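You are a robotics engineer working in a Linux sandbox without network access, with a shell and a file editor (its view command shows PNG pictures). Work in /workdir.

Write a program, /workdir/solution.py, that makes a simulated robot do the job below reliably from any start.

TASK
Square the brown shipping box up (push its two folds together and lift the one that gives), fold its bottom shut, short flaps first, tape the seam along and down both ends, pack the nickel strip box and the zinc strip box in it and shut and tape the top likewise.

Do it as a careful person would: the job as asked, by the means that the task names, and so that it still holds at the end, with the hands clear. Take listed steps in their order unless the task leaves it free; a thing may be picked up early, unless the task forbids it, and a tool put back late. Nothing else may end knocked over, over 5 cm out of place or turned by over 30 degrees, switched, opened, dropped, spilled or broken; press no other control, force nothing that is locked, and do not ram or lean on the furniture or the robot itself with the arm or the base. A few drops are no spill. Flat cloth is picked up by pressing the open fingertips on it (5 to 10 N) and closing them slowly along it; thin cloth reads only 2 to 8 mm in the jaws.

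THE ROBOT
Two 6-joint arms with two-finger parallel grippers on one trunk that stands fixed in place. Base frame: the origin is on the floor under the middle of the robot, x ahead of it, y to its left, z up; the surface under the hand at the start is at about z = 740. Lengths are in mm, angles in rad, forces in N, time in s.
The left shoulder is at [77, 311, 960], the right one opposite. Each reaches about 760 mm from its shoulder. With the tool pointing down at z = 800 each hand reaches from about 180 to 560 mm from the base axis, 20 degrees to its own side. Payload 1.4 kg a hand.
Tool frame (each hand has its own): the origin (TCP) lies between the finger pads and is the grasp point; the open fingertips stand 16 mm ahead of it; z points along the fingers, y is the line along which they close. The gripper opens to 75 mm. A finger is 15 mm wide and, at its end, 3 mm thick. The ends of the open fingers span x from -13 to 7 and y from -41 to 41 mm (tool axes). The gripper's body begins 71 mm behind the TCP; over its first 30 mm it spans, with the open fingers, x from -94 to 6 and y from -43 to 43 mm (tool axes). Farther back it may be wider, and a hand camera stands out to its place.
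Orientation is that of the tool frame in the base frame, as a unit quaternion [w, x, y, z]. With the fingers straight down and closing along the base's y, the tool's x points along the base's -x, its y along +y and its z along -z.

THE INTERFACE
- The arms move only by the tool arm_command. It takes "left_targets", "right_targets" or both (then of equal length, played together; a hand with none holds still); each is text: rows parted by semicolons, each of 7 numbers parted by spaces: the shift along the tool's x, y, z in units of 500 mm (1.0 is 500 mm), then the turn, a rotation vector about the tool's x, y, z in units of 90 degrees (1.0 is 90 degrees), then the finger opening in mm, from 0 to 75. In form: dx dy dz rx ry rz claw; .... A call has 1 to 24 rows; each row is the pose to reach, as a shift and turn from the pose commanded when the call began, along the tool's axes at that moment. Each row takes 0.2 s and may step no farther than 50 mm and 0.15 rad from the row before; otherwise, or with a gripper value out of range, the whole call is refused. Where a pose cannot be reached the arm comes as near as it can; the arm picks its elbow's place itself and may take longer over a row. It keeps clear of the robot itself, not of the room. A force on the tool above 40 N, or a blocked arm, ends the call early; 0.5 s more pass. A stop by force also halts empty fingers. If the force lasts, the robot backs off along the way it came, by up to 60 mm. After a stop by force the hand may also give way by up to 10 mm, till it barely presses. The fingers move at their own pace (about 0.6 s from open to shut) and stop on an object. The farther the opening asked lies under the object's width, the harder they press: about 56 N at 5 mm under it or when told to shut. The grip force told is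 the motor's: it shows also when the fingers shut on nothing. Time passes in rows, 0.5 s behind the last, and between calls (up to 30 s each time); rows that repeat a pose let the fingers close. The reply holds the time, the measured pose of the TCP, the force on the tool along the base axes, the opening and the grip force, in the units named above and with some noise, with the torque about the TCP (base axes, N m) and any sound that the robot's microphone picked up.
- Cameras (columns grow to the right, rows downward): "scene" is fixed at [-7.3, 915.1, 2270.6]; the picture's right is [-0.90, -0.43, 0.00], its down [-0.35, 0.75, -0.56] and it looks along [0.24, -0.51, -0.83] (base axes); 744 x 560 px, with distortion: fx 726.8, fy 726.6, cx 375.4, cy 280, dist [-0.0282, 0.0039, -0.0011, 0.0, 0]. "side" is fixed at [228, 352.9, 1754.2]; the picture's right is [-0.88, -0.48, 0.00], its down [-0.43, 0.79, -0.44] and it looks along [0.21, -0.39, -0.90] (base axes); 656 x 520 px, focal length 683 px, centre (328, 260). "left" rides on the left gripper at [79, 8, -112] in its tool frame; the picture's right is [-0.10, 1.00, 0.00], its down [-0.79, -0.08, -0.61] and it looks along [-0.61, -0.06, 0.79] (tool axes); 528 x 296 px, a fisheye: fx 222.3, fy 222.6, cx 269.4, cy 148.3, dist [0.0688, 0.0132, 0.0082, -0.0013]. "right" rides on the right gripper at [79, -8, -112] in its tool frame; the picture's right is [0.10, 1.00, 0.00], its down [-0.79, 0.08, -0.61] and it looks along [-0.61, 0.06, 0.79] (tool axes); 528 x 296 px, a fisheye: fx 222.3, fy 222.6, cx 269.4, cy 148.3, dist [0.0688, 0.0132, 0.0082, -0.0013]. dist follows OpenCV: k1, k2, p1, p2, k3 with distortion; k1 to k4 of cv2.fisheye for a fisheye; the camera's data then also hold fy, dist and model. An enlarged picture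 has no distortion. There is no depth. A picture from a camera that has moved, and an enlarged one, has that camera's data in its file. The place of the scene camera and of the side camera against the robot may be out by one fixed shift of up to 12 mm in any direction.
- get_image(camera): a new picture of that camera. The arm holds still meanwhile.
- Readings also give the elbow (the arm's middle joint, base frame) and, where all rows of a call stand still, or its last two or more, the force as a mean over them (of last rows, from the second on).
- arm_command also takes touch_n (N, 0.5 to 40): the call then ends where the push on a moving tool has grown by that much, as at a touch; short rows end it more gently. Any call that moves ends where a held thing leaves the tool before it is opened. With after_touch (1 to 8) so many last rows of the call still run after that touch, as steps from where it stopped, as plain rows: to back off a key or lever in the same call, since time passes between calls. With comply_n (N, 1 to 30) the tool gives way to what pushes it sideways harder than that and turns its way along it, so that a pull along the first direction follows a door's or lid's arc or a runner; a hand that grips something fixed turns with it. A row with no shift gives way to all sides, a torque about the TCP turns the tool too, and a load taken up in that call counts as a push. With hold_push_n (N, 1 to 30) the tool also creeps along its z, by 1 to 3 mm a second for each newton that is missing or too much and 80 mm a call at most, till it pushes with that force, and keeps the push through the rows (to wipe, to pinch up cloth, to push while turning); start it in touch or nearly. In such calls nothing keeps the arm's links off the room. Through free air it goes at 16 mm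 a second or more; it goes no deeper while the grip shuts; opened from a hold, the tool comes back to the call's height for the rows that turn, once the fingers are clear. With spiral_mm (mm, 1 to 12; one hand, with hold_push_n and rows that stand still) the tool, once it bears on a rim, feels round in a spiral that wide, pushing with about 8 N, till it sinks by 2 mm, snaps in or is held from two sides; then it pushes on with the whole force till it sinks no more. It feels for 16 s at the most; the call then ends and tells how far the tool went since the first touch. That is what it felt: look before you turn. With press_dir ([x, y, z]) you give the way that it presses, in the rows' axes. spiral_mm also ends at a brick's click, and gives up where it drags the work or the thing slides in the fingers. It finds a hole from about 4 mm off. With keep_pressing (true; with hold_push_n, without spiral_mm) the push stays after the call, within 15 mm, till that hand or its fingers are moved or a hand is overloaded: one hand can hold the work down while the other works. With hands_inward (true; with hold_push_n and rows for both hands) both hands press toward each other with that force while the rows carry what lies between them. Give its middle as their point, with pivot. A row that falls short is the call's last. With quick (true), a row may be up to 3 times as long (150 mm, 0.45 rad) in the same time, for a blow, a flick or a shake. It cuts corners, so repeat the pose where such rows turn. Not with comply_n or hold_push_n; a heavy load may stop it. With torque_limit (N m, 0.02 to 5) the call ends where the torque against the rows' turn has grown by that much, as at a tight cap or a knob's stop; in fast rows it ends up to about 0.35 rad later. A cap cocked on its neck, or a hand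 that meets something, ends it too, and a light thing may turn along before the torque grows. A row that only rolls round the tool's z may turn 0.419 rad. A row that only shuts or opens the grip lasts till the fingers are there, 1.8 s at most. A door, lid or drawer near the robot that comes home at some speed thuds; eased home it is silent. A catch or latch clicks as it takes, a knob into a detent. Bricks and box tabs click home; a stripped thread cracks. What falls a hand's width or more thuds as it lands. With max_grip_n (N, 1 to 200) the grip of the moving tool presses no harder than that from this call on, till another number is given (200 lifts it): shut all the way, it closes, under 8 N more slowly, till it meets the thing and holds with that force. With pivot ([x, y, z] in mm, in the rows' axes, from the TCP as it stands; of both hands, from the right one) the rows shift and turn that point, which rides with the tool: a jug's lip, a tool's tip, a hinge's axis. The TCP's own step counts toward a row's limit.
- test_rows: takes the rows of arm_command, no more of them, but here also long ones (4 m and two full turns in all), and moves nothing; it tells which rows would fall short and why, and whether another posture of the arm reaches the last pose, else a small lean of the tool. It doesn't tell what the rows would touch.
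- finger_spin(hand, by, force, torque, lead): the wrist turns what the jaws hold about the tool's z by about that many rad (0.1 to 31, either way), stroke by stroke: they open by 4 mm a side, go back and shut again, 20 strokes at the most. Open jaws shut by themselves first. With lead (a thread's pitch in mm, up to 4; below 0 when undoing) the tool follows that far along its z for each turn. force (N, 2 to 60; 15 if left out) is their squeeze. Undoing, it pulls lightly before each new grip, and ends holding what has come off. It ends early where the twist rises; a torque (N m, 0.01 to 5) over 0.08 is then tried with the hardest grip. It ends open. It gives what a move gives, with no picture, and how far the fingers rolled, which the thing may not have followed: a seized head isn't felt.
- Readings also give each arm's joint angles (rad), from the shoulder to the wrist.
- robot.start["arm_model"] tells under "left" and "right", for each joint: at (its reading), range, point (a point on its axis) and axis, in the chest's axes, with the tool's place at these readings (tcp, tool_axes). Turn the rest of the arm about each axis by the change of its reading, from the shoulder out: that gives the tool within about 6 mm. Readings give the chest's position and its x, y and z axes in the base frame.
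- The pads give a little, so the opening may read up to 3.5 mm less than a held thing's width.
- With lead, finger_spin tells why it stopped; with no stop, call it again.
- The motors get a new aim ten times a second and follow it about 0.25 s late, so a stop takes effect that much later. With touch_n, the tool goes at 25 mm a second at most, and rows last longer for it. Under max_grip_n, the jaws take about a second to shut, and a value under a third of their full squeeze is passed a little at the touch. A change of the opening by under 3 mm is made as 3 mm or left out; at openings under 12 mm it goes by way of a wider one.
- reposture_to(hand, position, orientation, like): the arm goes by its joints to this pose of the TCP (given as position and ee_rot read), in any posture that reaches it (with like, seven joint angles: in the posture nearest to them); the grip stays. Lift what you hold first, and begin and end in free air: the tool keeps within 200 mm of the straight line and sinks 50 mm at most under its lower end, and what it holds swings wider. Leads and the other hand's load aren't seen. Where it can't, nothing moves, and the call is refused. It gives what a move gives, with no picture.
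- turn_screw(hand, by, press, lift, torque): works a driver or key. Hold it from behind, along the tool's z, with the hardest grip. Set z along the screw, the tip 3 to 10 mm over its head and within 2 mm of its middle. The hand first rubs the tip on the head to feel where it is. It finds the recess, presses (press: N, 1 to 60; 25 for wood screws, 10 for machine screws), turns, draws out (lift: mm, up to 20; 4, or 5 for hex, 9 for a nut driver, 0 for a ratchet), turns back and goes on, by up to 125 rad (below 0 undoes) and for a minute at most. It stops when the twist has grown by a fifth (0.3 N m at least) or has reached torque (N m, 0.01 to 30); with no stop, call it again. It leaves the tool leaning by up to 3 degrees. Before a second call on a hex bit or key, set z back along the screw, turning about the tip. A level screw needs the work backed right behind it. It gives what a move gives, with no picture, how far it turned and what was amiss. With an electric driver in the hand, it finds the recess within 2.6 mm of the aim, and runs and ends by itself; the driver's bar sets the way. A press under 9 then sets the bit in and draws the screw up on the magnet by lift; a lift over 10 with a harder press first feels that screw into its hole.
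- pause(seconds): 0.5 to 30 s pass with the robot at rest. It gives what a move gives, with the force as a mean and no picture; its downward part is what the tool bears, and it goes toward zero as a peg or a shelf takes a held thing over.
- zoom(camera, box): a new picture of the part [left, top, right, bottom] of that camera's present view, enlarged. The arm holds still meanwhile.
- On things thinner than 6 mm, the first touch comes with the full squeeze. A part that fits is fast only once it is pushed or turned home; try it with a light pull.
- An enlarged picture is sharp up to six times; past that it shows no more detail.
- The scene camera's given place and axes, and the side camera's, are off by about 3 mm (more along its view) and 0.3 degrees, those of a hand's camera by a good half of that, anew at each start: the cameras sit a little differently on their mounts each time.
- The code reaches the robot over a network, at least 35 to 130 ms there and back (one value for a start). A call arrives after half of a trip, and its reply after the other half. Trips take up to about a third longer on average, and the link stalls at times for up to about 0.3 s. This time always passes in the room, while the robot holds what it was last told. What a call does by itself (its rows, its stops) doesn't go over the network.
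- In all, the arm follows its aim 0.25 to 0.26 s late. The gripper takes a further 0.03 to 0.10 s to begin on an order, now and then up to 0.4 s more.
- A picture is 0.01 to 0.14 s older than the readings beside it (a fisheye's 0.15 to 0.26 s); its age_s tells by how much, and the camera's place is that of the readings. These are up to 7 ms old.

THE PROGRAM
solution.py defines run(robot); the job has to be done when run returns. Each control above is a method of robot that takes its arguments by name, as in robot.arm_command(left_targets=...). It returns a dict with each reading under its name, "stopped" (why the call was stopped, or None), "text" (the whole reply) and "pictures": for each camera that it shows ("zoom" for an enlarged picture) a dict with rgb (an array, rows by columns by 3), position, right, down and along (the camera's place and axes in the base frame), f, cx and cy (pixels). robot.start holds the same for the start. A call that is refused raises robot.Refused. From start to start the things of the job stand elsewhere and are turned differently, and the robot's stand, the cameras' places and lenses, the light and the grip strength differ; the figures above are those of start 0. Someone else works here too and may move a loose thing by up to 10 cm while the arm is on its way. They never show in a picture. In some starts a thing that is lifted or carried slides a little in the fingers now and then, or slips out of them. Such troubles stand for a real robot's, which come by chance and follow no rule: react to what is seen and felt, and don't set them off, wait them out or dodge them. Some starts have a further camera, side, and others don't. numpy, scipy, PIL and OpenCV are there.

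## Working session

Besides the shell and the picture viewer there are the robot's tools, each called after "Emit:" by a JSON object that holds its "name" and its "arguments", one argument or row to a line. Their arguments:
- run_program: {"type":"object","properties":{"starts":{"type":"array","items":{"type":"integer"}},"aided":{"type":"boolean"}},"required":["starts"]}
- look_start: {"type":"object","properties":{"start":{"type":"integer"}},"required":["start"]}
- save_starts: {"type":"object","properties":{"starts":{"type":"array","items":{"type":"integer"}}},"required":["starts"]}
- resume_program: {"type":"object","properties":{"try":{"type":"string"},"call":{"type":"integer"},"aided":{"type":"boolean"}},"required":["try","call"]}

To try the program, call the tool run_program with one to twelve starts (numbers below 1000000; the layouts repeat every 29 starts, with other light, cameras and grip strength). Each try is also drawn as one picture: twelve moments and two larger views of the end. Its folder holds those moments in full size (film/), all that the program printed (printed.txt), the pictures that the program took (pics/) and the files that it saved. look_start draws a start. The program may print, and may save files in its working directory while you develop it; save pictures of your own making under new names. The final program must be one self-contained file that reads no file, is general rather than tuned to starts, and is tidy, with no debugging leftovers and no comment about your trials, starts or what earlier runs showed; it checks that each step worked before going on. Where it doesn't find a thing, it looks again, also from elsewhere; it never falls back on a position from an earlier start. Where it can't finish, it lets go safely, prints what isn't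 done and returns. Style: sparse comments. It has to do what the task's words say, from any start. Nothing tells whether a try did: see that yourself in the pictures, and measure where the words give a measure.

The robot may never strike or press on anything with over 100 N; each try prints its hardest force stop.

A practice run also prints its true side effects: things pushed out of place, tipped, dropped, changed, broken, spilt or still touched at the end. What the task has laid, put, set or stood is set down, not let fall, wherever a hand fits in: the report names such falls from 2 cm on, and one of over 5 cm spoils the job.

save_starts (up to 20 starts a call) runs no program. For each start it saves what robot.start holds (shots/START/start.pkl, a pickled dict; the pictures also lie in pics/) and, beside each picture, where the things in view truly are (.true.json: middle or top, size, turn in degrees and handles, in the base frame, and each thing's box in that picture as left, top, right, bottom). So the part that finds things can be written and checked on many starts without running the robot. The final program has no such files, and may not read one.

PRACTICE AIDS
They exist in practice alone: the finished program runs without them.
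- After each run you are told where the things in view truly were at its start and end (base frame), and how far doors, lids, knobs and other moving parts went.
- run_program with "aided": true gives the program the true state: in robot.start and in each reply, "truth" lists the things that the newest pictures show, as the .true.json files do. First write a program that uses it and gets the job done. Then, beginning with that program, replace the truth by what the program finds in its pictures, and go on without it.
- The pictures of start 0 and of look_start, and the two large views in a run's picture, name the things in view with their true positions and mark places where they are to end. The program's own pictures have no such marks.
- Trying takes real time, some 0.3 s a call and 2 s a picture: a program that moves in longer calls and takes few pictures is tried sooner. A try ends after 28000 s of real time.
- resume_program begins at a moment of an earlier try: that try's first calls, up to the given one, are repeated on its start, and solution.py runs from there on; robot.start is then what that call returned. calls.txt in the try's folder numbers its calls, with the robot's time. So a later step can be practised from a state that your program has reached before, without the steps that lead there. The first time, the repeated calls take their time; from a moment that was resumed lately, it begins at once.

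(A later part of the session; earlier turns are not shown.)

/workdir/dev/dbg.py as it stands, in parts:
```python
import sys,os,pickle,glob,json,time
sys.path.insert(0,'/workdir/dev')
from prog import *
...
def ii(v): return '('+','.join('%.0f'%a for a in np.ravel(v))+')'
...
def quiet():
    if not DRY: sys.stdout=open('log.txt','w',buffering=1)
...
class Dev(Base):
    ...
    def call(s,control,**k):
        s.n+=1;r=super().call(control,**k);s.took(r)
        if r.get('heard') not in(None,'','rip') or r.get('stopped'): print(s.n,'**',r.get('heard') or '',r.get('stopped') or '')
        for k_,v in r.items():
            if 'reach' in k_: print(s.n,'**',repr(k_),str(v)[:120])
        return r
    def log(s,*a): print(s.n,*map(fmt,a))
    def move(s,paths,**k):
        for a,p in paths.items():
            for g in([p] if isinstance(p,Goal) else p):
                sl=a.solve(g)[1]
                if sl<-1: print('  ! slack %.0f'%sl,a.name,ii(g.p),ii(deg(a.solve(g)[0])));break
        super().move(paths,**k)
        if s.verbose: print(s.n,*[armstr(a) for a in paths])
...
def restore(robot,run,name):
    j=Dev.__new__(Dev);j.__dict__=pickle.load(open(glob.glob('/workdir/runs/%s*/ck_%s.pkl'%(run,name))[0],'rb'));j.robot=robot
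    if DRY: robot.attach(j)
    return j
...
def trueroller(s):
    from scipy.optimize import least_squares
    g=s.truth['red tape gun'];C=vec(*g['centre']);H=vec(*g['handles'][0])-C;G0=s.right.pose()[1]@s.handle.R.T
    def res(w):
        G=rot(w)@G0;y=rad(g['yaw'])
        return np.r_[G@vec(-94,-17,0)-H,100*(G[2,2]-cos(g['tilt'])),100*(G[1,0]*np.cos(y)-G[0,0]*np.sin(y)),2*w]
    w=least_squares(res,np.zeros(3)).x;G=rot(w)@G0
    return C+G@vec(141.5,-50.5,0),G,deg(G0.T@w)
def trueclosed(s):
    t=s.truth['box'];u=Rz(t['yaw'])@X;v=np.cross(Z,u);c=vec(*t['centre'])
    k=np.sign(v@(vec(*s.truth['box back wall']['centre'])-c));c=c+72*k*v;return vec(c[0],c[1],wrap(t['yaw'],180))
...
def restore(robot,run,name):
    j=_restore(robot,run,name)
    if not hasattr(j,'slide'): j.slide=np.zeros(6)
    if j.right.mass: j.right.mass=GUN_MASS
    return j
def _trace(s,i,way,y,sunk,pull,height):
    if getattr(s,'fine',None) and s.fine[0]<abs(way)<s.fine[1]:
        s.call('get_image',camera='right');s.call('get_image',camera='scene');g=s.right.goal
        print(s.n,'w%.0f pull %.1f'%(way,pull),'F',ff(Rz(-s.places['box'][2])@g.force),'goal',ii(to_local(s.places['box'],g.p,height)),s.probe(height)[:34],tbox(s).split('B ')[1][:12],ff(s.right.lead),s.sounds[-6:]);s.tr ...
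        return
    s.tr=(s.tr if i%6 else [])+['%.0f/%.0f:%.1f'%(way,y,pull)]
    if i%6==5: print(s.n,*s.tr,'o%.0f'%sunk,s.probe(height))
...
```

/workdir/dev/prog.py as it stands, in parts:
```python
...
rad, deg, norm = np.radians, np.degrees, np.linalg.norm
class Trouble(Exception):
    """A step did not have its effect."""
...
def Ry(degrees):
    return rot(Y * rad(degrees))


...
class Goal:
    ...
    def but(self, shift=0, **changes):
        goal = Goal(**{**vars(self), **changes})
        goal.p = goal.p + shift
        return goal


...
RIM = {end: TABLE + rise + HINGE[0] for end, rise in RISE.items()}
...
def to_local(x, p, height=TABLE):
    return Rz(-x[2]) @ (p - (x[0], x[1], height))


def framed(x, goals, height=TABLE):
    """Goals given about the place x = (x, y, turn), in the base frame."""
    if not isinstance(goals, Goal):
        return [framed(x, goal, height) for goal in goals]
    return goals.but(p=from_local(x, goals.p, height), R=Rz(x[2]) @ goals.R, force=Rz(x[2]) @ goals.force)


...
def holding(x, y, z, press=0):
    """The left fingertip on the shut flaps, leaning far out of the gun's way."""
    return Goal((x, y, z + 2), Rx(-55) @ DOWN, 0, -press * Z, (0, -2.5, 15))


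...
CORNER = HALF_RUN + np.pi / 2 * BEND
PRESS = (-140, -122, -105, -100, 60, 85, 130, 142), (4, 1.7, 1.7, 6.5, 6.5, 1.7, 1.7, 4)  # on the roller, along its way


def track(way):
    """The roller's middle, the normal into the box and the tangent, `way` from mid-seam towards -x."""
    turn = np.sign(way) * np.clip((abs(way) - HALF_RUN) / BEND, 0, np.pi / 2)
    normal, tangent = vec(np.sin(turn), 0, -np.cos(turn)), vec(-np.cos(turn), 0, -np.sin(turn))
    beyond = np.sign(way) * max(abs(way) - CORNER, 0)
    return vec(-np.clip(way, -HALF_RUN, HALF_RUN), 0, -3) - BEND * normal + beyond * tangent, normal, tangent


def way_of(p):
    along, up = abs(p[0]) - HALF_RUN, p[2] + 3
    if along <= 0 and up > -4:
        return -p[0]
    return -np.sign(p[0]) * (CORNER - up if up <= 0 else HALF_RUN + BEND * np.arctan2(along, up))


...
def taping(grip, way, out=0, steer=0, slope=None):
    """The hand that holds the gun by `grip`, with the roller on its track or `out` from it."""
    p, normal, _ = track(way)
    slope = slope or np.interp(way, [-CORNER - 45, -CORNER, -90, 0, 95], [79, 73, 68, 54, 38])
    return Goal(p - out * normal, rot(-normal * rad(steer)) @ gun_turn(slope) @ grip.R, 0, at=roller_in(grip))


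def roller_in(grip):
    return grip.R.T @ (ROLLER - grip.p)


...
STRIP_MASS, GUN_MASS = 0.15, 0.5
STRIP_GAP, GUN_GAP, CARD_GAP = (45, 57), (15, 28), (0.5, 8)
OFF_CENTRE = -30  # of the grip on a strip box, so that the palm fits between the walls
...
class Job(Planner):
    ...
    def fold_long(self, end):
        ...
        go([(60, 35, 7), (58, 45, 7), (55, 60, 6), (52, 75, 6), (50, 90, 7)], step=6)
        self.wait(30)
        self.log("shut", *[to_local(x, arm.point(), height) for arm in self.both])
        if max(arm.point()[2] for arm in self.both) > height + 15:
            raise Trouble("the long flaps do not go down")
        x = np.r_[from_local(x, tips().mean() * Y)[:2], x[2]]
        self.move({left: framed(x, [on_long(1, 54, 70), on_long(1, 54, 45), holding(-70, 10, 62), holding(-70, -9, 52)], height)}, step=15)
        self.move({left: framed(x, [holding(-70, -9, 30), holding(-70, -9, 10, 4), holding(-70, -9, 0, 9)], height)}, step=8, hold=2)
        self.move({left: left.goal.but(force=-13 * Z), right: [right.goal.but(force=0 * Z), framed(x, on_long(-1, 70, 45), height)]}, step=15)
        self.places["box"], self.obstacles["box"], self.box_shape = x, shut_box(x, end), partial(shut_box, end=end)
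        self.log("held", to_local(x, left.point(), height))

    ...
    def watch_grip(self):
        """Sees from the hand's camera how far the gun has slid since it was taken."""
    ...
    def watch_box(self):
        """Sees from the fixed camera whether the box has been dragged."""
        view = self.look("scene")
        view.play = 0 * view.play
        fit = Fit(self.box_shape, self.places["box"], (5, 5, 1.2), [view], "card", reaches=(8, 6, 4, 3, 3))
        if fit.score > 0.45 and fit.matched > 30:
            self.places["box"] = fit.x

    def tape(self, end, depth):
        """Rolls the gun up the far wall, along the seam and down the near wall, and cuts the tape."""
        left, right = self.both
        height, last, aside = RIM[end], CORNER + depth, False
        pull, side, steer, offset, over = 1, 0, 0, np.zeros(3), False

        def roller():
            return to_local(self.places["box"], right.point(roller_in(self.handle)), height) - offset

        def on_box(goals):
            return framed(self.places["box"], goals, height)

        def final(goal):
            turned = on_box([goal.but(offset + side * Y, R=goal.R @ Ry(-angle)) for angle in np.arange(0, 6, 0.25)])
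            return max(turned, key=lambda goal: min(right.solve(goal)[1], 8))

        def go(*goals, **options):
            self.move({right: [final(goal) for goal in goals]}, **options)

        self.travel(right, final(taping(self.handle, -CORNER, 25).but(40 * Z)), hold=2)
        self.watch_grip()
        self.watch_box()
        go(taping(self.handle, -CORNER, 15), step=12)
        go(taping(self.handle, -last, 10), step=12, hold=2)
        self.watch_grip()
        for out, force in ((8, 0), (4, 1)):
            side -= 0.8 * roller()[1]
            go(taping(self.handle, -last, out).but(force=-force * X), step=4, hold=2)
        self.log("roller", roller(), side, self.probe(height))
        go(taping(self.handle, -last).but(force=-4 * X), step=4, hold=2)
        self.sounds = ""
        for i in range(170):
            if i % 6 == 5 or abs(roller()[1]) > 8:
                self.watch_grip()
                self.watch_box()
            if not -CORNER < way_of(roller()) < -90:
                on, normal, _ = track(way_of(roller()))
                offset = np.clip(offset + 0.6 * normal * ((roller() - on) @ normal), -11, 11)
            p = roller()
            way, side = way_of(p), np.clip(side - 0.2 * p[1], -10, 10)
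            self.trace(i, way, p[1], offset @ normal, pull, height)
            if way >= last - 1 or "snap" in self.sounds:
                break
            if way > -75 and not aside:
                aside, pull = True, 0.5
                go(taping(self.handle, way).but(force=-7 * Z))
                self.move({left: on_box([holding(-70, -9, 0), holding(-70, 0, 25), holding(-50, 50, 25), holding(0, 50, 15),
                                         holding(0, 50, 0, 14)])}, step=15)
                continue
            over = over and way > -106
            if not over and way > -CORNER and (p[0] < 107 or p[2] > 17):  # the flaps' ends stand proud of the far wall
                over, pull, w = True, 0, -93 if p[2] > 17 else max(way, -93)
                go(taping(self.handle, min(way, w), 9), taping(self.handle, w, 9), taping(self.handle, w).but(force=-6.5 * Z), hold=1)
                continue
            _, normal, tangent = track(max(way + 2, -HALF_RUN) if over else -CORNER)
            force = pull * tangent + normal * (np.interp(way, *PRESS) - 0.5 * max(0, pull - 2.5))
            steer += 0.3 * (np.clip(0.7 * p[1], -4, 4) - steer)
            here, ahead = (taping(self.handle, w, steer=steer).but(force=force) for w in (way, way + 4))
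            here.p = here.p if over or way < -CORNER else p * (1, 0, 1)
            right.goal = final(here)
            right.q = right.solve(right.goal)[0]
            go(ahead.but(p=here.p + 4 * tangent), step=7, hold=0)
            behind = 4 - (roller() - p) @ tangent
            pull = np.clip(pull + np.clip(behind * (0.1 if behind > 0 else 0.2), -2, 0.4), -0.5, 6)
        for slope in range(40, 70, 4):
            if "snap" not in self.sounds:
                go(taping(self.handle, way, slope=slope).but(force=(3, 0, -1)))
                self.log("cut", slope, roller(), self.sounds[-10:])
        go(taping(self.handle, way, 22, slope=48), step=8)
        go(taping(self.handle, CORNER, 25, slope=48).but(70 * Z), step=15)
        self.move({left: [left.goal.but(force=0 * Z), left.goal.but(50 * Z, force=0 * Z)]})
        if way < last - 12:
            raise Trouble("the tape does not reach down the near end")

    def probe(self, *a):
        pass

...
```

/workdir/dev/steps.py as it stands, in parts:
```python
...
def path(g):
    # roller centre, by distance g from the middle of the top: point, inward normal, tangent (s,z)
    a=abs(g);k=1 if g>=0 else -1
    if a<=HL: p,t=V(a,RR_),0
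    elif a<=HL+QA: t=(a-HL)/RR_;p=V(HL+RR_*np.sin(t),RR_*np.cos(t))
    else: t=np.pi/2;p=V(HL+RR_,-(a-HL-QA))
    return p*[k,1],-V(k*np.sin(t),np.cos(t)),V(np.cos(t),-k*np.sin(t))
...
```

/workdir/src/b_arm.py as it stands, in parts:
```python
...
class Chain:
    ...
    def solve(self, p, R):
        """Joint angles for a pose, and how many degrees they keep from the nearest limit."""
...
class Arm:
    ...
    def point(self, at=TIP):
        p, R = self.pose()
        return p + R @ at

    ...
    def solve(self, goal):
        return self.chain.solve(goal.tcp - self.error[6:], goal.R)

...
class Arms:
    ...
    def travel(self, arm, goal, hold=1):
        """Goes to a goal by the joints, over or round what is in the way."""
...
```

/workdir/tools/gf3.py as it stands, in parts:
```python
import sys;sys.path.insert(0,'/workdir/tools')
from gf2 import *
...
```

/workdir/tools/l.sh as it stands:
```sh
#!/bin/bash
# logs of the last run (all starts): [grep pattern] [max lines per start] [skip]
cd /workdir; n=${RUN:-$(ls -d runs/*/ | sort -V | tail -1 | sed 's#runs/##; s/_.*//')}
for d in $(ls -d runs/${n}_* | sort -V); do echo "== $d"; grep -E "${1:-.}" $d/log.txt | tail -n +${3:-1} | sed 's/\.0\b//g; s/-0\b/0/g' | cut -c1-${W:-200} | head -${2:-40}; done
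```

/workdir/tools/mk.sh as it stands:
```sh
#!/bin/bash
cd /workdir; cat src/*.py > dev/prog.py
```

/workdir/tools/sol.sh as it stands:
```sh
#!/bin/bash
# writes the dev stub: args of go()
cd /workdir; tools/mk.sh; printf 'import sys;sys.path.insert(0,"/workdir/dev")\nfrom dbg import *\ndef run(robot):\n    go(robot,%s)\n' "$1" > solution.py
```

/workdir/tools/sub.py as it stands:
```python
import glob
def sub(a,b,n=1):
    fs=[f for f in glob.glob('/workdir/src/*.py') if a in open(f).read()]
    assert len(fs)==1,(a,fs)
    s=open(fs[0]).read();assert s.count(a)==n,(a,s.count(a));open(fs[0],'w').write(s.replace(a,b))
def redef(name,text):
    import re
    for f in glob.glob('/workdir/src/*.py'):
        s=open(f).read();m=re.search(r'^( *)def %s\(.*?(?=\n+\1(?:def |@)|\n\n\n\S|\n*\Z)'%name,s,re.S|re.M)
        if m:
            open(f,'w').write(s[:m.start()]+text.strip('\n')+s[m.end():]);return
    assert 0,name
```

```bash
cd /workdir; W=170 tools/l.sh . 150 | grep -vE "^[0-9]+ (confirm|swing|nickel|zinc|gun) "
```

```text
== runs/081_start3
224 roller (118.3,0.1,-47.8) -3.8 true(115,1,-49) err(3,-1,1) raw(3,-1,1) box(1,2,-1) seen 0.9 (0.2,0.3,0.3,0.2)
232 -173/0:1 -167/2:0.6 -165/1:0.8 -164/0:1.1 -162/0:1.3 -160/1:1.5 o2 true(116,2,-38) err(-1,0,1) raw(-1,0,1) box(1,2,-1) seen 0.9 (0,0.4,0.3,0.4)
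242 w-135 pull 1 F (-3.8,0,1) goal (115,-7,-12) true(116,2,-11) err(-1,-1,-1) raw( 90/90/83/90  (-1,-1,1,-1,-1,0.9) rip
245 w-132 pull 1.1 F (-3.3,0,1) goal (115,-7,-8) true(116,2,-10) err(-2,-1,0) raw(- 90/90/83/90  (-1,-1,1,-1,-1,0.9) rip
248 w-126 pull 0.7 F (-3,0,1.1) goal (115,-8,-6) true(116,2,-4) err(1,-2,1) raw(1,- 90/90/83/90  (-1,-1,1,-1,-1,0.9) rip
251 w-123 pull 0.8 F (-2.2,0,0.7) goal (116,-8,1) true(114,0,-1) err(1,2,1) raw(1,2 90/90/83/90  (-1,-1,0.5,0.6,-1,-1) rip
254 w-116 pull 0.3 F (-1.9,0,0.8) goal (115,-8,3) true(109,0,6) err(3,1,0) raw(3,1, 90/90/83/90  (-1,-1,0.2,1,-1,-1) rip
257 w-110 pull 0.5 F (-1.7,0,0.3) goal (112,-8,10) true(110,0,14) err(1,1,-1) raw(1,1 90/90/83/90  (0.9,-1,0.5,1,0.8,-1) rip
262 w-104 pull 0.5 F (-1.7,0,0.5) goal (111,-8,18) true(104,0,20) err(2,1,0) raw(2, 90/90/83/90  (0.6,-1,0.5,1,0.4,-1) rip
263 ** snap, rip 
265 w-89 pull 0 F (0,0,-6.5) goal (93,-8,14) true(87,-7,13) err(1,0,-1) raw(1,0 90/90/90/90  (0.5,-1,1,-1,0.5,0) p, rip
267 ** snap 
TROUBLE tape bottom the tape does not reach down the near end T front(400,-97,856) yaw 176 tilt 90 shear 89 B 89/89/79/79 T 0/0/2/-1
CHECKPOINT fail 268
```

```bash
cd /workdir; cat > solution.py <<'EOF'
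import sys;sys.path.insert(0,"/workdir/dev")
from dbg import *
def run(robot):
    quiet();j=restore(robot,'080_start3','tape bottom');L,R=j.both;H=RIM['bottom'];x=j.places['box']
    j.move({L:framed(x,[holding(0,50,15),holding(0,50,0,14)],H)},step=15)
    def go(*g,**k): j.move({R:[framed(x,a.but(-3*Y),H) for a in g]},**k)
    T=lambda w,out=0,f=0:taping(j.handle,w,out,slope=55).but(force=-f*Z)
    def true():
        j.call('get_image',camera='right');P,G,w=trueroller(j);return to_local(trueclosed(j),P,H)
    def way(): return -to_local(x,R.point(roller_in(j.handle)),H)[0]
    j.call('get_image',camera='scene')
    go(T(60,40),T(-80,40))
    for tests in ([(7,10),(7,16),(7,22),(7,28),(7,34)],[(7,40),(7,25),(7,31),(7,19)],[(12,8),(17,8),(22,8),(30,8),(40,8),(12,20)],[(-1,50),(-2,50)],[(-3,50),(-1.5,50)]):
        j.sounds='';go(T(-80,8),T(-80,0,6),hold=2);go(T(-72,0,6),step=4,hold=2);print('start',j.sounds)
        for h,d in tests:
            a=true();w=way();j.sounds=''
            if h>0:
                go(T(w,h),hold=1);m=true();go(T(w+d,h),step=8);s1=j.sounds;go(T(w+d,0,6),hold=2)
            else:
                go(T(w,0,-h),T(w+d/2,0,-h),step=4);m=true();go(T(w+d,0,-h),step=4);s1=j.sounds;go(T(way(),0,6),hold=2)
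            b=true();print('h',h,'d',d,ii(a),ii(m),ii(b),'dist %.0f'%norm(a-b),repr(s1),repr(j.sounds))
        go(T(way(),40),T(-80,40))
EOF
```

```text
(no output)
```

Emit:
{"name": "resume_program", "arguments": {
  "try": "080_start3",
  "call": 331,
  "aided": true
}}

```text
start 3: the program ran to its end; ended at 707 s after 132 calls; force stops 0; side effects: ct carton front bottom is still touched; ct gun is still touched; picture: runs/082_start3/film.png
truly, at the start (base frame, mm): brown shipping box middle [379.0, -132.0, 742.0], turned -3.0 degrees; nickel strip box middle [305.0, 58.0, 758.0], turned -115.0 degrees; brown shipping box inside top [377.0, -171.0, 813.0], turned -3.0 degrees; zinc strip box middle [501.0, 96.0, 758.0], turned 38.0 degrees; brown shipping box left bottom flap middle [345.0, -207.0, 748.0], turned to 0.0 degrees (shut 90.0, open 0.0); brown shipping box left wall middle [349.0, -130.0, 748.0], turned to 2.0 degrees (shut 90.0, open 0.0); brown shipping box front bottom flap middle [375.0, -213.0, 742.0], turned to 0.0 degrees (shut 90.0, open 0.0); brown shipping box left top flap middle [353.0, -53.0, 748.0], turned to 0.0 degrees (shut 90.0, open 0.0); brown shipping box front top flap middle [383.0, -50.0, 742.0], turned to 0.0 degrees (shut 90.0, open 0.0); brown shipping box back wall middle [518.0, -139.0, 751.0], turned to 178.0 degrees (shut 90.0, open 0.0); brown shipping box back bottom flap middle [514.0, -220.0, 751.0], turned to 0.0 degrees (shut 90.0, open 0.0); brown shipping box back top flap middle [523.0, -57.0, 751.0], turned to 0.0 degrees (shut 90.0, open 0.0); brown shipping box right top flap middle [552.0, -63.0, 744.0], turned to -0.0 degrees (shut 90.0, open 0.0); box leaflet middle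 [733.0, -82.0, 873.0], turned -90.0 degrees; red tape gun middle [496.0, -489.0, 769.0], turned -3.0 degrees
truly, at the end (base frame, mm): brown shipping box middle [409.0, -100.0, 856.0], turned 179.0 degrees; nickel strip box middle [308.0, 139.0, 758.0], turned 180.0 degrees; brown shipping box inside top [407.0, -172.0, 896.0], turned 179.0 degrees; zinc strip box middle [504.0, 160.0, 758.0], turned 0.0 degrees; brown shipping box front bottom flap middle [408.0, -136.0, 902.0], turned to 90.3 degrees (shut 90.0, open 0.0); red tape gun middle [447.0, -173.0, 1097.0], turned -1.0 degrees; brown shipping box right bottom flap middle [340.0, -171.0, 898.0], turned to 90.0 degrees (shut 90.0, open 0.0); brown shipping box left bottom flap middle [472.0, -173.0, 898.0], turned to 90.0 degrees (shut 90.0, open 0.0); brown shipping box back bottom flap middle [404.0, -208.0, 902.0], turned to 90.1 degrees (shut 90.0, open 0.0); brown shipping box right wall middle [304.0, -170.0, 856.0], turned to 89.0 degrees (shut 90.0, open 0.0); brown shipping box front top flap middle [409.0, -100.0, 775.0], turned to -1.3 degrees (shut 90.0, open 0.0); brown shipping box back wall middle [403.0, -244.0, 856.0], turned to 91.0 degrees (shut 90.0, open 0.0); brown shipping box right top flap middle [304.0, -170.0, 779.0], turned to 0.0 degrees (shut 90.0, open 0.0); box leaflet middle [733.0, -82.0, 873.0], turned -90.0 degrees
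truly, parts that move: brown shipping box left bottom flap turns from 90 (shut) to 0 (open) degrees: 0 at the start, 0 to 90.1 on the way, 90 at the end; brown shipping box left wall turns from 90 (shut) to 0 (open) degrees: 2 at the start, 2 to 89.1 on the way, 89.1 at the end; brown shipping box front bottom flap turns from 90 (shut) to 0 (open) degrees: 0 at the start, 0 to 90.3 on the way, 90.3 at the end; brown shipping box left top flap turns from 90 (shut) to 0 (open) degrees: 0 at the start, 0 to 0 on the way, 0 at the end; brown shipping box front top flap turns from 90 (shut) to 0 (open) degrees: 0 at the start, -1.3 to 2.4 on the way, -1.3 at the end; brown shipping box back wall turns from 90 (shut) to 0 (open) degrees: 178 at the start, 90.9 to 178 on the way, 91 at the end; brown shipping box back bottom flap turns from 90 (shut) to 0 (open) degrees: 0 at the start, 0 to 90.4 on the way, 90.1 at the end; brown shipping box back top flap turns from 90 (shut) to 0 (open) degrees: 0 at the start, -1.3 to 2.3 on the way, 2.3 at the end
```

```bash
cd /workdir; W=170 tools/l.sh "^(h|start)" 150
```

```text
== runs/082_start3
start rip
h 7 d 10 (71,-1,14) (70,-4,20) (60,-1,13) dist 11 '' 'rip'
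h 7 d 16 (60,-1,13) (60,-3,19) (44,-1,14) dist 16 '' 'rip'
h 7 d 22 (44,-1,14) (51,-1,24) (21,3,14) dist 23 '' 'rip'
h 7 d 28 (21,3,14) (22,3,21) (-11,4,13) dist 32 '' 'rip'
h 7 d 34 (-11,4,13) (-9,4,23) (-46,1,14) dist 35 '' 'rip'
start rip
h 7 d 40 (78,-1,13) (79,-2,17) (43,3,14) dist 35 '' 'rip'
h 7 d 25 (43,3,14) (44,3,17) (21,7,13) dist 22 '' 'rip'
h 7 d 31 (21,7,13) (23,7,19) (-13,7,13) dist 33 '' 'rip'
h 7 d 19 (-13,7,13) (-11,7,19) (-29,6,13) dist 17 '' 'rip'
start riprip
h 12 d 8 (78,-1,13) (80,-2,21) (73,1,13) dist 4 '' ''
h 17 d 8 (73,1,13) (79,-2,26) (71,0,14) dist 3 '' 'rip'
h 22 d 8 (71,0,14) (71,-3,31) (60,1,13) dist 10 '' 'rip'
h 30 d 8 (60,1,13) (67,-4,41) (58,2,13) dist 3 '' 'rip'
h 40 d 8 (58,2,13) (67,-4,53) (53,3,13) dist 5 '' 'rip'
h 12 d 20 (53,3,13) (58,2,20) (37,6,13) dist 16 '' 'rip'
start riprip
h -1 d 50 (82,0,14) (63,2,14) (43,4,13) dist 39 '' 'rip'
h -2 d 50 (43,4,13) (25,3,14) (1,6,13) dist 42 '' 'rip'
start snap, rip
h -3 d 50 (81,0,14) (62,2,13) (41,4,13) dist 40 '' 'rip'
h -1.5 d 50 (41,4,13) (21,5,14) (-3,5,13) dist 43 '' 'rip'
```

```bash
cd /workdir; W=100 tools/l.sh "^(start|[0-9]+ \*\*)" 150; grep -h -i -o "tape[^.]*\." runs/082_start3/printed.txt | head -3; ls runs/082_start3 | head -20
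```

```text
== runs/082_start3
start rip
367 ** snap 
start rip
394 ** snap 
start riprip
start riprip
449 ** snap, rip 
start snap, rip
calls.txt
film
film.png
log.txt
pics
printed.txt
solution.py
```

```bash
cd /workdir; cat > solution.py <<'EOF'
import sys;sys.path.insert(0,"/workdir/dev")
from dbg import *
def run(robot):
    quiet();j=restore(robot,'080_start3','tape bottom');L,R=j.both;H=RIM['bottom'];x=j.places['box']
    j.move({L:framed(x,[holding(0,50,15),holding(0,50,0,14)],H)},step=15)
    def go(*g,**k):
        gs=[framed(x,a.but(-3*Y),H) for a in g];gs=[max([a.but(R=a.R@Ry(-t)) for t in np.arange(0,6,.5)],key=lambda q:min(R.solve(q)[1],8)) for a in gs]
        j.move({R:gs,L:[L.goal.but(force=-a.force*(1,1,0)-14*Z) for a in gs]},**k)
    T=lambda w,out=0,f=0:taping(j.handle,w,out).but(force=f*track(w)[1])
    def true():
        j.call('get_image',camera='right');j.call('get_image',camera='scene');P,G,w=trueroller(j);return to_local(trueclosed(j),P,H)
    def way(): return way_of(to_local(x,R.point(roller_in(j.handle)),H))
    def heard(): s=j.sounds;j.sounds='';return repr(s)
    j.call('get_image',camera='scene')
    go(T(60,40),T(-95,40),T(-CORNER,20),T(-175,10),step=20)
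    go(T(-175,0,6),hold=2);print('wall',ii(true()),heard(),ii(trueclosed(j)-x),j.truth['box']['tilt'])
    for f,w in((6,-168),(6,-162),(5,-156),(5,-150),(4,-144),(4,-138)):
        go(T(w,0,f).but(force=(-f,0,1.5)),step=4);print('wall',f,ii(true()),heard(),ii(trueclosed(j)-x),j.truth['box']['tilt'])
    for w0,w1 in((-135,-90),(-143,-90),(-150,-90),(-135,-76),(-135,-68),(-158,-92)):
        go(T(way(),10),T(-CORNER,12),T(w0,6),step=10);go(T(w0,0,6),hold=2);a=true();s=heard()
        go(T(w0,3),T(-CORNER,8),T(-112,10),T(-99,10),T(w1,8),step=8);go(T(w1,0,6.5),hold=2);b=true()
        print('hop',ii(a),s,ii(b),'way %.0f straight %.0f'%(way_of(b)-way_of(a),norm(a-b)),heard())
    for f in(5,5,4.5,4.5,4,4,3.5,3.5,3,3,5,5):
        go(T(way()+10,0,f),step=4);print('top',f,ii(true()),heard())
EOF
```

```text
(no output)
```

Emit:
{"name": "resume_program", "arguments": {
  "try": "080_start3",
  "call": 331,
  "aided": true
}}

```text
start 3: the program ran to its end; ended at 676 s after 108 calls; force stops 0; side effects: ct carton front bottom is still touched; ct gun is still touched; picture: runs/083_start3/film.png
truly, at the start (base frame, mm): brown shipping box middle [379.0, -132.0, 742.0], turned -3.0 degrees; nickel strip box middle [305.0, 58.0, 758.0], turned -115.0 degrees; brown shipping box inside top [377.0, -171.0, 813.0], turned -3.0 degrees; zinc strip box middle [501.0, 96.0, 758.0], turned 38.0 degrees; brown shipping box left bottom flap middle [345.0, -207.0, 748.0], turned to 0.0 degrees (shut 90.0, open 0.0); brown shipping box left wall middle [349.0, -130.0, 748.0], turned to 2.0 degrees (shut 90.0, open 0.0); brown shipping box front bottom flap middle [375.0, -213.0, 742.0], turned to 0.0 degrees (shut 90.0, open 0.0); brown shipping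 box left top flap middle [353.0, -53.0, 748.0], turned to 0.0 degrees (shut 90.0, open 0.0); brown shipping box front top flap middle [383.0, -50.0, 742.0], turned to 0.0 degrees (shut 90.0, open 0.0); brown shipping box back wall middle [518.0, -139.0, 751.0], turned to 178.0 degrees (shut 90.0, open 0.0); brown shipping box back bottom flap middle [514.0, -220.0, 751.0], turned to 0.0 degrees (shut 90.0, open 0.0); brown shipping box back top flap middle [523.0, -57.0, 751.0], turned to 0.0 degrees (shut 90.0, open 0.0); brown shipping box right top flap middle [552.0, -63.0, 744.0], turned to -0.0 degrees (shut 90.0, open 0.0); box leaflet middle [733.0, -82.0, 873.0], turned -90.0 degrees; red tape gun middle [496.0, -489.0, 769.0], turned -3.0 degrees
truly, at the end (base frame, mm): brown shipping box middle [409.0, -100.0, 856.0], turned 179.0 degrees; nickel strip box middle [308.0, 139.0, 758.0], turned 180.0 degrees; brown shipping box inside top [407.0, -172.0, 896.0], turned 179.0 degrees; zinc strip box middle [504.0, 160.0, 758.0], turned 0.0 degrees; brown shipping box front bottom flap middle [408.0, -136.0, 902.0], turned to 90.3 degrees (shut 90.0, open 0.0); red tape gun middle [366.0, -167.0, 1060.0], turned -2.0 degrees; brown shipping box right bottom flap middle [339.0, -171.0, 898.0], turned to 90.0 degrees (shut 90.0, open 0.0); brown shipping box left bottom flap middle [472.0, -173.0, 898.0], turned to 90.0 degrees (shut 90.0, open 0.0); brown shipping box back bottom flap middle [403.0, -208.0, 902.0], turned to 89.7 degrees (shut 90.0, open 0.0); brown shipping box right wall middle [304.0, -170.0, 856.0], turned to 88.9 degrees (shut 90.0, open 0.0); brown shipping box front top flap middle [409.0, -100.0, 775.0], turned to -1.4 degrees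 (shut 90.0, open 0.0); brown shipping box back wall middle [402.0, -244.0, 856.0], turned to 91.1 degrees (shut 90.0, open 0.0); brown shipping box right top flap middle [304.0, -170.0, 779.0], turned to 0.0 degrees (shut 90.0, open 0.0); box leaflet middle [733.0, -82.0, 873.0], turned -90.0 degrees
truly, parts that move: brown shipping box left bottom flap turns from 90 (shut) to 0 (open) degrees: 0 at the start, 0 to 90 on the way, 90 at the end; brown shipping box left wall turns from 90 (shut) to 0 (open) degrees: 2 at the start, 2 to 2 on the way, 2 at the end; brown shipping box front bottom flap turns from 90 (shut) to 0 (open) degrees: 0 at the start, 0 to 90.3 on the way, 90.3 at the end; brown shipping box left top flap turns from 90 (shut) to 0 (open) degrees: 0 at the start, 0 to 0 on the way, 0 at the end; brown shipping box front top flap turns from 90 (shut) to 0 (open) degrees: 0 at the start, -1.4 to 1.9 on the way, -1.4 at the end; brown shipping box back wall turns from 90 (shut) to 0 (open) degrees: 178 at the start, 90.9 to 178 on the way, 91.1 at the end; brown shipping box back bottom flap turns from 90 (shut) to 0 (open) degrees: 0 at the start, 0 to 90.1 on the way, 89.7 at the end; brown shipping box back top flap turns from 90 (shut) to 0 (open) degrees: 0 at the start, 0 to 0 on the way, 0 at the end
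```

```bash
cd /workdir; W=170 tools/l.sh "^(h|wall|top)" 150
```

```text
== runs/083_start3
wall (114,-1,-59) 'ripripripripripripripripripripripripripripripripripsnap, ripsnap' (1,-3,1) 90
wall 6 (115,-2,-47) '' (1,-3,1) 90
wall 6 (114,-2,-43) 'rip' (1,-3,1) 90
wall 5 (114,-2,-37) 'rip' (1,-3,1) 90
wall 5 (114,-1,-32) '' (1,-3,1) 90
wall 4 (114,-1,-25) '' (1,-3,1) 90
wall 4 (114,-1,-18) '' (1,-3,1) 90
hop (114,0,-18) 'rip' (85,2,13) way 56 straight 43 'rip'
hop (115,-1,-25) 'snaprip' (83,2,13) way 64 straight 50 'rip'
hop (115,0,-32) 'snaprip' (85,2,13) way 69 straight 54 'rip'
hop (114,-1,-17) 'snaprip' (69,4,14) way 71 straight 55 'snap, rip'
hop (116,-1,-13) 'snaprip' (60,4,13) way 76 straight 62 'snap, rip'
hop (115,-2,-37) 'snaprip' (85,2,13) way 75 straight 59 'snap, rip'
top 5 (80,3,14) 'rip'
top 5 (74,3,13) ''
top 4.5 (68,4,13) ''
top 4.5 (62,1,13) 'rip'
top 4 (56,1,14) ''
top 4 (47,2,13) ''
top 3.5 (41,1,14) ''
top 3.5 (34,2,13) ''
top 3 (27,2,14) ''
top 3 (18,1,14) ''
top 5 (10,1,13) ''
top 5 (0,2,13) 'snap, rip'
```

```bash
cd /workdir; cat > /tmp/e.py <<'EOF'
import sys;sys.path.insert(0,'/workdir/tools')
from sub import *
redef('tape','''
    def tape(self, end, depth):
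        """Rolls the gun up the far wall, along the seam and down the near wall; tells whether the tape is in one piece."""
        left, right = self.both
        height, last = RIM[end], CORNER + depth
        offset, side = np.zeros(3), 0

        def roller():
            return to_local(self.places["box"], right.point(roller_in(self.handle)), height) - offset

        def at(way, out=0, press=0, **options):
            return taping(self.handle, way, out, **options).but(force=press * track(way)[1])

        def on_box(goal):
            turned = [goal.but(offset + side * Y, R=goal.R @ Ry(-angle)) for angle in np.arange(0, 6, 0.25)]
            return max(framed(self.places["box"], turned, height), key=lambda goal: min(right.solve(goal)[1], 8))

        def go(*goals, **options):
            goals = [on_box(goal) for goal in goals]
            self.move({right: goals, left: [left.goal.but(force=-goal.force * (0.6, 0.6, 0) - HOLD * Z) for goal in goals]}, **options)

        def land(way):
            nonlocal side
            self.watch_grip()
            self.watch_box()
            aimed = way
            for out in (11, 8):
                go(at(aimed, out), step=10, hold=2)
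                aimed, side = aimed + 0.6 * np.clip(way - way_of(roller()), -10, 10), side - 0.7 * roller()[1]
            go(at(aimed, 6), at(aimed, 0, PRESS), hold=2)
            self.log("land", way, roller(), side, self.probe(height), self.sounds[-8:])

        def roll(stop):
            nonlocal offset, side
            on, normal, tangent = track(stop)
            pull, steer, press = 0.8, 0, PRESS
            for i in range(100):
                if i % 6 == 5 or abs(roller()[1]) > 8:
                    self.watch_grip()
                    self.watch_box()
                offset = offset + 0.6 * normal * ((roller() - on) @ normal)
                p, heard = roller(), len(self.sounds)
                way = stop + (p - on) @ tangent
                if abs(offset @ normal) > 16 or abs(p[1]) > 20:
                    raise Trouble("the roller has left the seam")
                if way >= stop:
                    return go(at(way, 2), hold=0)
                side, steer = np.clip(side - 0.2 * p[1], -10, 10), 0.7 * steer + 0.3 * np.clip(0.7 * p[1], -4, 4)
                here, ahead = (at(w, steer=steer).but(force=press * normal + pull * tangent) for w in (way, way + 4))
                right.goal = on_box(here)
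                right.q = right.solve(right.goal)[0]
                go(ahead, hold=0)
                moved = (roller() - p) @ tangent
                pull = np.clip(pull + np.clip((4 - moved) * (0.1 if moved < 4 else 0.2), -2, 0.4), -0.5, 5)
                if moved > 3:  # the tape is heard to come off the roll only while it sticks
                    press = np.clip(press + (-0.1 if "rip" in self.sounds[heard:] else 0.5), PRESS - 1, PRESS + 2)
                self.trace(i, way, p[1], press, pull, height, len(self.sounds) > heard)
            raise Trouble("the roller does not move on")

        self.travel(right, on_box(at(-CORNER, 25).but(40 * Z)), hold=2)
        self.watch_box()
        go(at(-CORNER, 15), at(-last, 11), step=12, hold=2)
        land(-last)
        self.sounds = ""
        roll(-CORNER - 16)
        go(*(at(way, 13) for way in (-CORNER, -112, -99, -88)), step=10, hold=2)
        land(-88)
        if to_local(self.places["box"], left.goal.p)[1] < 25:
            aside = [holding(-70, -9, 0), holding(-70, 0, 25), holding(-50, 50, 25), holding(0, 50, 15), holding(0, 50, 0, HOLD)]
            self.move({left: framed(self.places["box"], aside, height)}, step=15)
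        roll(74)
        go(*(at(way, 12) for way in (85, 99, 112, CORNER, CORNER + 11)), step=10, hold=2)
        land(CORNER + 11)
        roll(last)
        whole = "snap" not in self.sounds
        self.sounds = ""
        for slope in range(40, 70, 4):
            if "snap" not in self.sounds:
                go(at(last, 0, 4, slope=slope))
                self.log("cut", slope, roller(), self.sounds[-10:])
        go(at(last, 22, slope=48), step=8)
        go(at(CORNER, 25, slope=48).but(70 * Z), step=15)
        self.log("whole", whole)
        self.move({left: [left.goal.but(force=0 * Z), left.goal.but(50 * Z, force=0 * Z)]})
        return whole
''')
sub("PRESS = (-140, -122, -105, -100, 60, 85, 130, 142), (4, 1.7, 1.7, 6.5, 6.5, 1.7, 1.7, 4)  # on the roller, along its way\n","")
sub("STRIP_GAP, GUN_GAP,","PRESS, HOLD = 7.5, 14  # on the gun's roller, and on the flaps beside it\nSTRIP_GAP, GUN_GAP,")
sub("force=-13 * Z","force=-HOLD * Z")
EOF
python3 /tmp/e.py; cat >> dev/dbg.py <<'EOF'
def _trace(s,i,way,y,press,pull,height,rip):
    s.tr=(s.tr if i%6 else [])+['%.0f/%.0f%s'%(way,y,'' if rip else '?')]
    if i%6==5: print(s.n,*s.tr,'P%.1f/%.1f'%(press,pull),s.probe(height))
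Dev.trace=_trace
EOF
tools/sol.sh "'077_start3','gun bottom'"
```

```text
(no output)
```

Emit:
{"name": "resume_program", "arguments": {
  "try": "077_start3",
  "call": 215,
  "aided": true
}}

```text
start 3: the program ran to its end; ended at 1125 s after 388 calls; force stops 0; side effects: ct carton back top is still touched; ct carton front top is still touched; picture: runs/084_start3/film.png
truly, at the start (base frame, mm): brown shipping box middle [379.0, -132.0, 742.0], turned -3.0 degrees; nickel strip box middle [305.0, 58.0, 758.0], turned -115.0 degrees; brown shipping box inside top [377.0, -171.0, 813.0], turned -3.0 degrees; zinc strip box middle [501.0, 96.0, 758.0], turned 38.0 degrees; brown shipping box left bottom flap middle [345.0, -207.0, 748.0], turned to 0.0 degrees (shut 90.0, open 0.0); brown shipping box left wall middle [349.0, -130.0, 748.0], turned to 2.0 degrees (shut 90.0, open 0.0); brown shipping box front bottom flap middle [375.0, -213.0, 742.0], turned to 0.0 degrees (shut 90.0, open 0.0); brown shipping box left top flap middle [353.0, -53.0, 748.0], turned to 0.0 degrees (shut 90.0, open 0.0); brown shipping box front top flap middle [383.0, -50.0, 742.0], turned to 0.0 degrees (shut 90.0, open 0.0); brown shipping box back wall middle [518.0, -139.0, 751.0], turned to 178.0 degrees (shut 90.0, open 0.0); brown shipping box back bottom flap middle [514.0, -220.0, 751.0], turned to 0.0 degrees (shut 90.0, open 0.0); brown shipping box back top flap middle [523.0, -57.0, 751.0], turned to 0.0 degrees (shut 90.0, open 0.0); brown shipping box right top flap middle [552.0, -63.0, 744.0], turned to -0.0 degrees (shut 90.0, open 0.0); box leaflet middle [733.0, -82.0, 873.0], turned -90.0 degrees; red tape gun middle [496.0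, -489.0, 769.0], turned -3.0 degrees
truly, at the end (base frame, mm): brown shipping box middle [439.0, -110.0, 787.0], turned 0.0 degrees; nickel strip box middle [464.0, -173.0, 764.0], turned 90.0 degrees; zinc strip box middle [404.0, -175.0, 765.0], turned -91.0 degrees; brown shipping box left top flap middle [373.0, -182.0, 829.0], turned to 89.6 degrees (shut 90.0, open 0.0); brown shipping box back top flap middle [439.0, -218.0, 834.0], turned to 89.0 degrees (shut 90.0, open 0.0); brown shipping box left wall middle [337.0, -182.0, 787.0], turned to 89.9 degrees (shut 90.0, open 0.0); brown shipping box front top flap middle [439.0, -145.0, 838.0], turned to 82.1 degrees (shut 90.0, open 0.0); brown shipping box right top flap middle [505.0, -181.0, 829.0], turned to 89.6 degrees (shut 90.0, open 0.0); brown shipping box left bottom flap middle [373.0, -182.0, 745.0], turned to 89.7 degrees (shut 90.0, open 0.0); brown shipping box back wall middle [439.0, -253.0, 787.0], turned to 90.1 degrees (shut 90.0, open 0.0); brown shipping box back bottom flap middle [439.0, -218.0, 742.0], turned to 90.0 degrees (shut 90.0, open 0.0); brown shipping box front bottom flap middle [439.0, -145.0, 742.0], turned to 90.0 degrees (shut 90.0, open 0.0); brown shipping box right wall middle [541.0, -181.0, 787.0], turned to 89.9 degrees (shut 90.0, open 0.0); brown shipping box right bottom flap middle [505.0, -181.0, 745.0], turned to 89.7 degrees (shut 90.0, open 0.0); red tape gun middle [501.0, -493.0, 769.0], turned -3.0 degrees; box leaflet middle [733.0, -82.0, 873.0], turned -90.0 degrees
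truly, parts that move: brown shipping box left bottom flap turns from 90 (shut) to 0 (open) degrees: 0 at the start, 0 to 90.1 on the way, 89.7 at the end; brown shipping box left wall turns from 90 (shut) to 0 (open) degrees: 2 at the start, 2 to 89.9 on the way, 89.9 at the end; brown shipping box front bottom flap turns from 90 (shut) to 0 (open) degrees: 0 at the start, 0 to 90.3 on the way, 90 at the end; brown shipping box left top flap turns from 90 (shut) to 0 (open) degrees: 0 at the start, 0 to 129.4 on the way, 89.6 at the end; brown shipping box front top flap turns from 90 (shut) to 0 (open) degrees: 0 at the start, -2.6 to 90.3 on the way, 82.1 at the end; brown shipping box back wall turns from 90 (shut) to 0 (open) degrees: 178 at the start, 90.1 to 178 on the way, 90.1 at the end; brown shipping box back bottom flap turns from 90 (shut) to 0 (open) degrees: 0 at the start, 0 to 90.4 on the way, 90 at the end; brown shipping box back top flap turns from 90 (shut) to 0 (open) degrees: 0 at the start, -1.3 to 90.3 on the way, 89 at the end
```

```bash
cd /workdir; W=170 tools/l.sh . 190 | grep -vE "^[0-9]+ (confirm|swing|nickel|zinc|gun) "
```

```text
== runs/084_start3
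224 land -168 (109.2,1.8,-46.7) -3.6 true(116,3,-44) err(-7,-1,-2) raw(-5,-7,1) box(0,2,-1) seen 0.9 (1.4,0,2.3,0.4) rip
232 -169/2? -168/-1? -168/-1? -167/-1? -165/0 -161/0? P7.9/1.9 true(113,0,-33) err(-5,-1,-2) raw(-2,-7,1) box(1,2,-1) seen 0.9 (0.1,0,2.6,0.4)
246 land -88 (81.4,-3.9,8.9) 0.60 true(73,-2,13) err(0,-1,-4) raw(1,-7,0) box(1,2,-1) seen 0.9 (0.4,0.2,2.8,0.3) ipriprip
255 -82/-3? -75/-3 -71/-2? -71/-2? -70/-2? -69/-1? P8.4/0.7 true(55,3,14) err(-2,-1,-5) raw(0,-7,-2) box(1,2,0) seen 0.9 (0.3,0,2.5,0.3)
263 -62/2 -55/2? -52/1? -50/1? -49/1? -47/0? P8.8/0.9 true(38,4,14) err(-3,-3,-5) raw(-2,-9,-2) box(0,2,0) seen 0.8 (0.4,0.1,2.4,0.3)
271 -43/1 -39/1? -34/1? -31/0? -27/1 -22/1? P9.5/0.5 true(9,4,13) err(-1,-3,-5) raw(0,-9,-1) box(0,2,1) seen 0.8 (0.6,0.1,2.4,0.5)
279 -17/1? -12/1? -9/0 -6/0? -1/1? 3/1? P9.5/0.4 true(-13,5,13) err(-2,-4,-6) raw(-2,-10,-2) box(-1,3,1) seen 0.8 (0.5,0.1,2.4,0.6)
287 7/1 11/0? 17/1? 21/1? 24/1 28/1? P9.5/0 true(-39,3,13) err(-2,-3,-5) raw(-1,-9,-1) box(-1,3,1) seen 0.7 (0.4,0.1,2.5,0.7)
295 32/0? 39/0 44/-1? 48/-1? 50/-1? 52/-2? P9.5/0.1 true(-58,-2,13) err(-3,-2,-10) raw(-3,-8,-6) box(0,2,0) seen 0.7 (0.5,0.4,2.7,0.6)
303 53/-3? 55/-3? 59/-3? 60/-2 63/-2? 64/-2? P9.5/1.3 true(-70,0,13) err(-4,-1,-10) raw(-4,-7,-6) box(0,2,0) seen 0.7 (0.8,0.6,2.6,0.4)
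  ! slack -3 right (260,-158,889) (-1,-88,157,58,36,94)
  ! slack -3 right (262,-158,878) (-3,-88,159,59,34,91)
317 land 136.7 (-105.8,-5.5,-6.2) 0.11 true(-117,1,-13) err(3,-6,-3) raw(2,-12,1) box(-1,0,0) seen 0.9 (0.2,0.2,2.7,0.3) ipriprip
325 129/-6? 129/-6? 130/-4 135/-4? 141/-4? 146/-1? P8.4/0.8 true(-115,6,-33) err(3,-5,-3) raw(2,-11,1) box(-1,1,0) seen 0.8 (1.5,0.4,2.7,-1.4)
333 149/1? 150/2? 151/3 154/2? 158/2? 164/1? P9.3/1.3 true(-115,6,-53) err(6,-7,0) raw(6,-13,4) box(-1,1,0) seen 0.8 (0.7,0.1,2.5,-1.3)
341 166/-2? 162/-3? 160/-3? 160/-2? 161/-2? 162/-2? P9.3/3.2 true(-115,7,-55) err(9,-7,3) raw(9,-13,7) box(-2,1,0) seen 0.5 (3.3,-1.7,2.6,-4.5)
349 164/-1? 165/-1? 164/-1? 165/0? 165/0? 165/0? P9.3/5 true(-115,11,-56) err(10,-11,3) raw(9,-17,7) box(-1,0,0) seen 0.4 (6,-2.3,3.1,-4.2)
357 166/0? 165/0? 166/0? 166/0? 165/0? 165/0? P9.3/5 true(-116,10,-57) err(11,-10,4) raw(11,-16,8) box(-1,0,0) seen 0.4 (5.6,0.5,4.6,-3.3)
365 165/0? 165/0? 165/0? 165/0? 165/0? 165/0? P9.3/5 true(-116,10,-57) err(11,-10,4) raw(11,-16,8) box(-1,0,0) seen 0.4 (6.1,-2.2,3.2,-4.2)
373 165/0? 165/0? 165/0? 165/0? 166/0? 167/0? P9.3/5 true(-116,8,-58) err(10,-8,4) raw(10,-14,7) box(-1,0,0) seen 0.5 (9.7,-1.9,5.7,-2.8)
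381 167/0? 167/0? 167/0? 167/0? 167/0? 167/0? P9.3/5 true(-115,9,-60) err(10,-10,4) raw(10,-16,8) box(-2,0,0) seen 0.4 (6.2,-1.9,3,-4.3)
383 cut 40 (-119.9,7.4,-48.3) 
384 cut 44 (-119,7.3,-47.4) 
385 ** snap 
385 cut 48 (-120.2,7.7,-47.2) snap
387 whole True
CHECKPOINT tape bottom 388
392 down (7.2,-4.1,8.3) (0.7,0.3,0)
CHECKPOINT lay bottom 395
402 box (401.2,-169.7,-2) 0.78 383 (0.9,1.2,0.3)
     T front(402,-97,856) yaw 178 tilt 90 shear 89 B 90/90/90/90 T 0/0/0/0
411 pinch 69.7 (401.2,-169.6,-2)
CHECKPOINT over 441
448 box (367,-87.9,0.7,90.4,-1.3,0.7,0.8,1.1) 0.95 328 (0.9,1.2,0.5)
     T front(364,-15,787) yaw 0 tilt 90 shear 89 B 90/90/90/90 T 0/0/0/0
456 stow nickel (310,110,90) 0 [89.8 109 50] 82.5 82.5
460 down (-2.4,2.1,3.8) (0.1,0.5,0)
471 pack (7.8,-40,138.2,171.3) (0,1,0)
480 down (-1.2,8,8.1) (0.2,0,0)
CHECKPOINT nickel 483
490 box (368,-87.2,1,90.3,-1.5,0.4,-2.1,0.5) 0.96 302 (0.8,0.8,0.5)
     T front(364,-15,787) yaw 0 tilt 90 shear 89 B 90/90/90/90 T 0/0/-1/0
498 pack (41.4,-20.9,131.4,158.2) (0,1,0)
508 down (-3.4,3.3,10.8) (0.2,0.5,0)
CHECKPOINT zinc 511
518 box (368.2,-87.5,0.9,90.4,-1.7,0.6,-2.3,0.6) 0.96 307 (0.8,0.8,0.7)
     T front(364,-15,787) yaw 0 tilt 90 shear 89 B 90/90/90/90 T 0/0/-1/0
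518 place top flaps (350,-80,90) -230 14
518 shift right [1 0 90 15] 52.9
534 box (354.7,-84.7,86.4,91.4,0.4,0.1,0.7,0.5) 0.92 244 (1,1.4,0.3)
     T front(281,-78,787) yaw 86 tilt 90 shear 89 B 90/90/90/90 T 0/0/0/0
534 place top flaps (350,-80,90) 34.4 14
542 short (-35.6,62.2,-35.9) (-38.5,-59.9,-34.4)
CHECKPOINT short top 545
552 box (355.6,-82.5,86.5,91.1,0.3,78,0.4,77.5) 0.95 308 (0.5,1.2,0.5)
     T front(281,-78,787) yaw 86 tilt 90 shear 89 B 90/90/90/90 T 78/78/0/0
552 place top (439.4,-180.1,0.1,22.1,37.9) -137.7 3.1
552 shift right [1 0 0.10 15] 56.2
568 box (444.6,-181.4,3.1,90.3,-2,76.8,0.2,78) 0.98 323 (0.6,0.8,0.5)
     T front(437,-108,787) yaw 3 tilt 90 shear 89 B 90/90/90/90 T 78/78/0/0
568 place top (439.4,-180.1,0.1,22.1,37.9) -7.2 3.1
568 shift right [-1 0 0.10 15] 67.7
584 box (441.7,-182.9,1.1,90.1,-1.6,77.5,0.5,78) 0.97 348 (1.1,1.2,0.3)
     T front(437,-111,787) yaw 1 tilt 90 shear 89 B 90/90/90/90 T 78/78/0/0
584 place top (439.4,-180.1,0.1,22.1,37.9) 5.4 3.1
591 long (55.5,-59.9)
598 waited 24 (43,-45.7)
600 shut (-1.5,16.8,1.4) (-5.6,-15.9,0.9)
603 **  stopped in row 8 (left hand): the arm was blocked; the commanded pose is now the measured one
TROUBLE long top a move was stopped: stopped in row 8 (left hand): the arm was blocked; the commanded pose is now the measured one T front(439,-110,787) yaw 0 tilt 90 she
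CHECKPOINT fail 603
```

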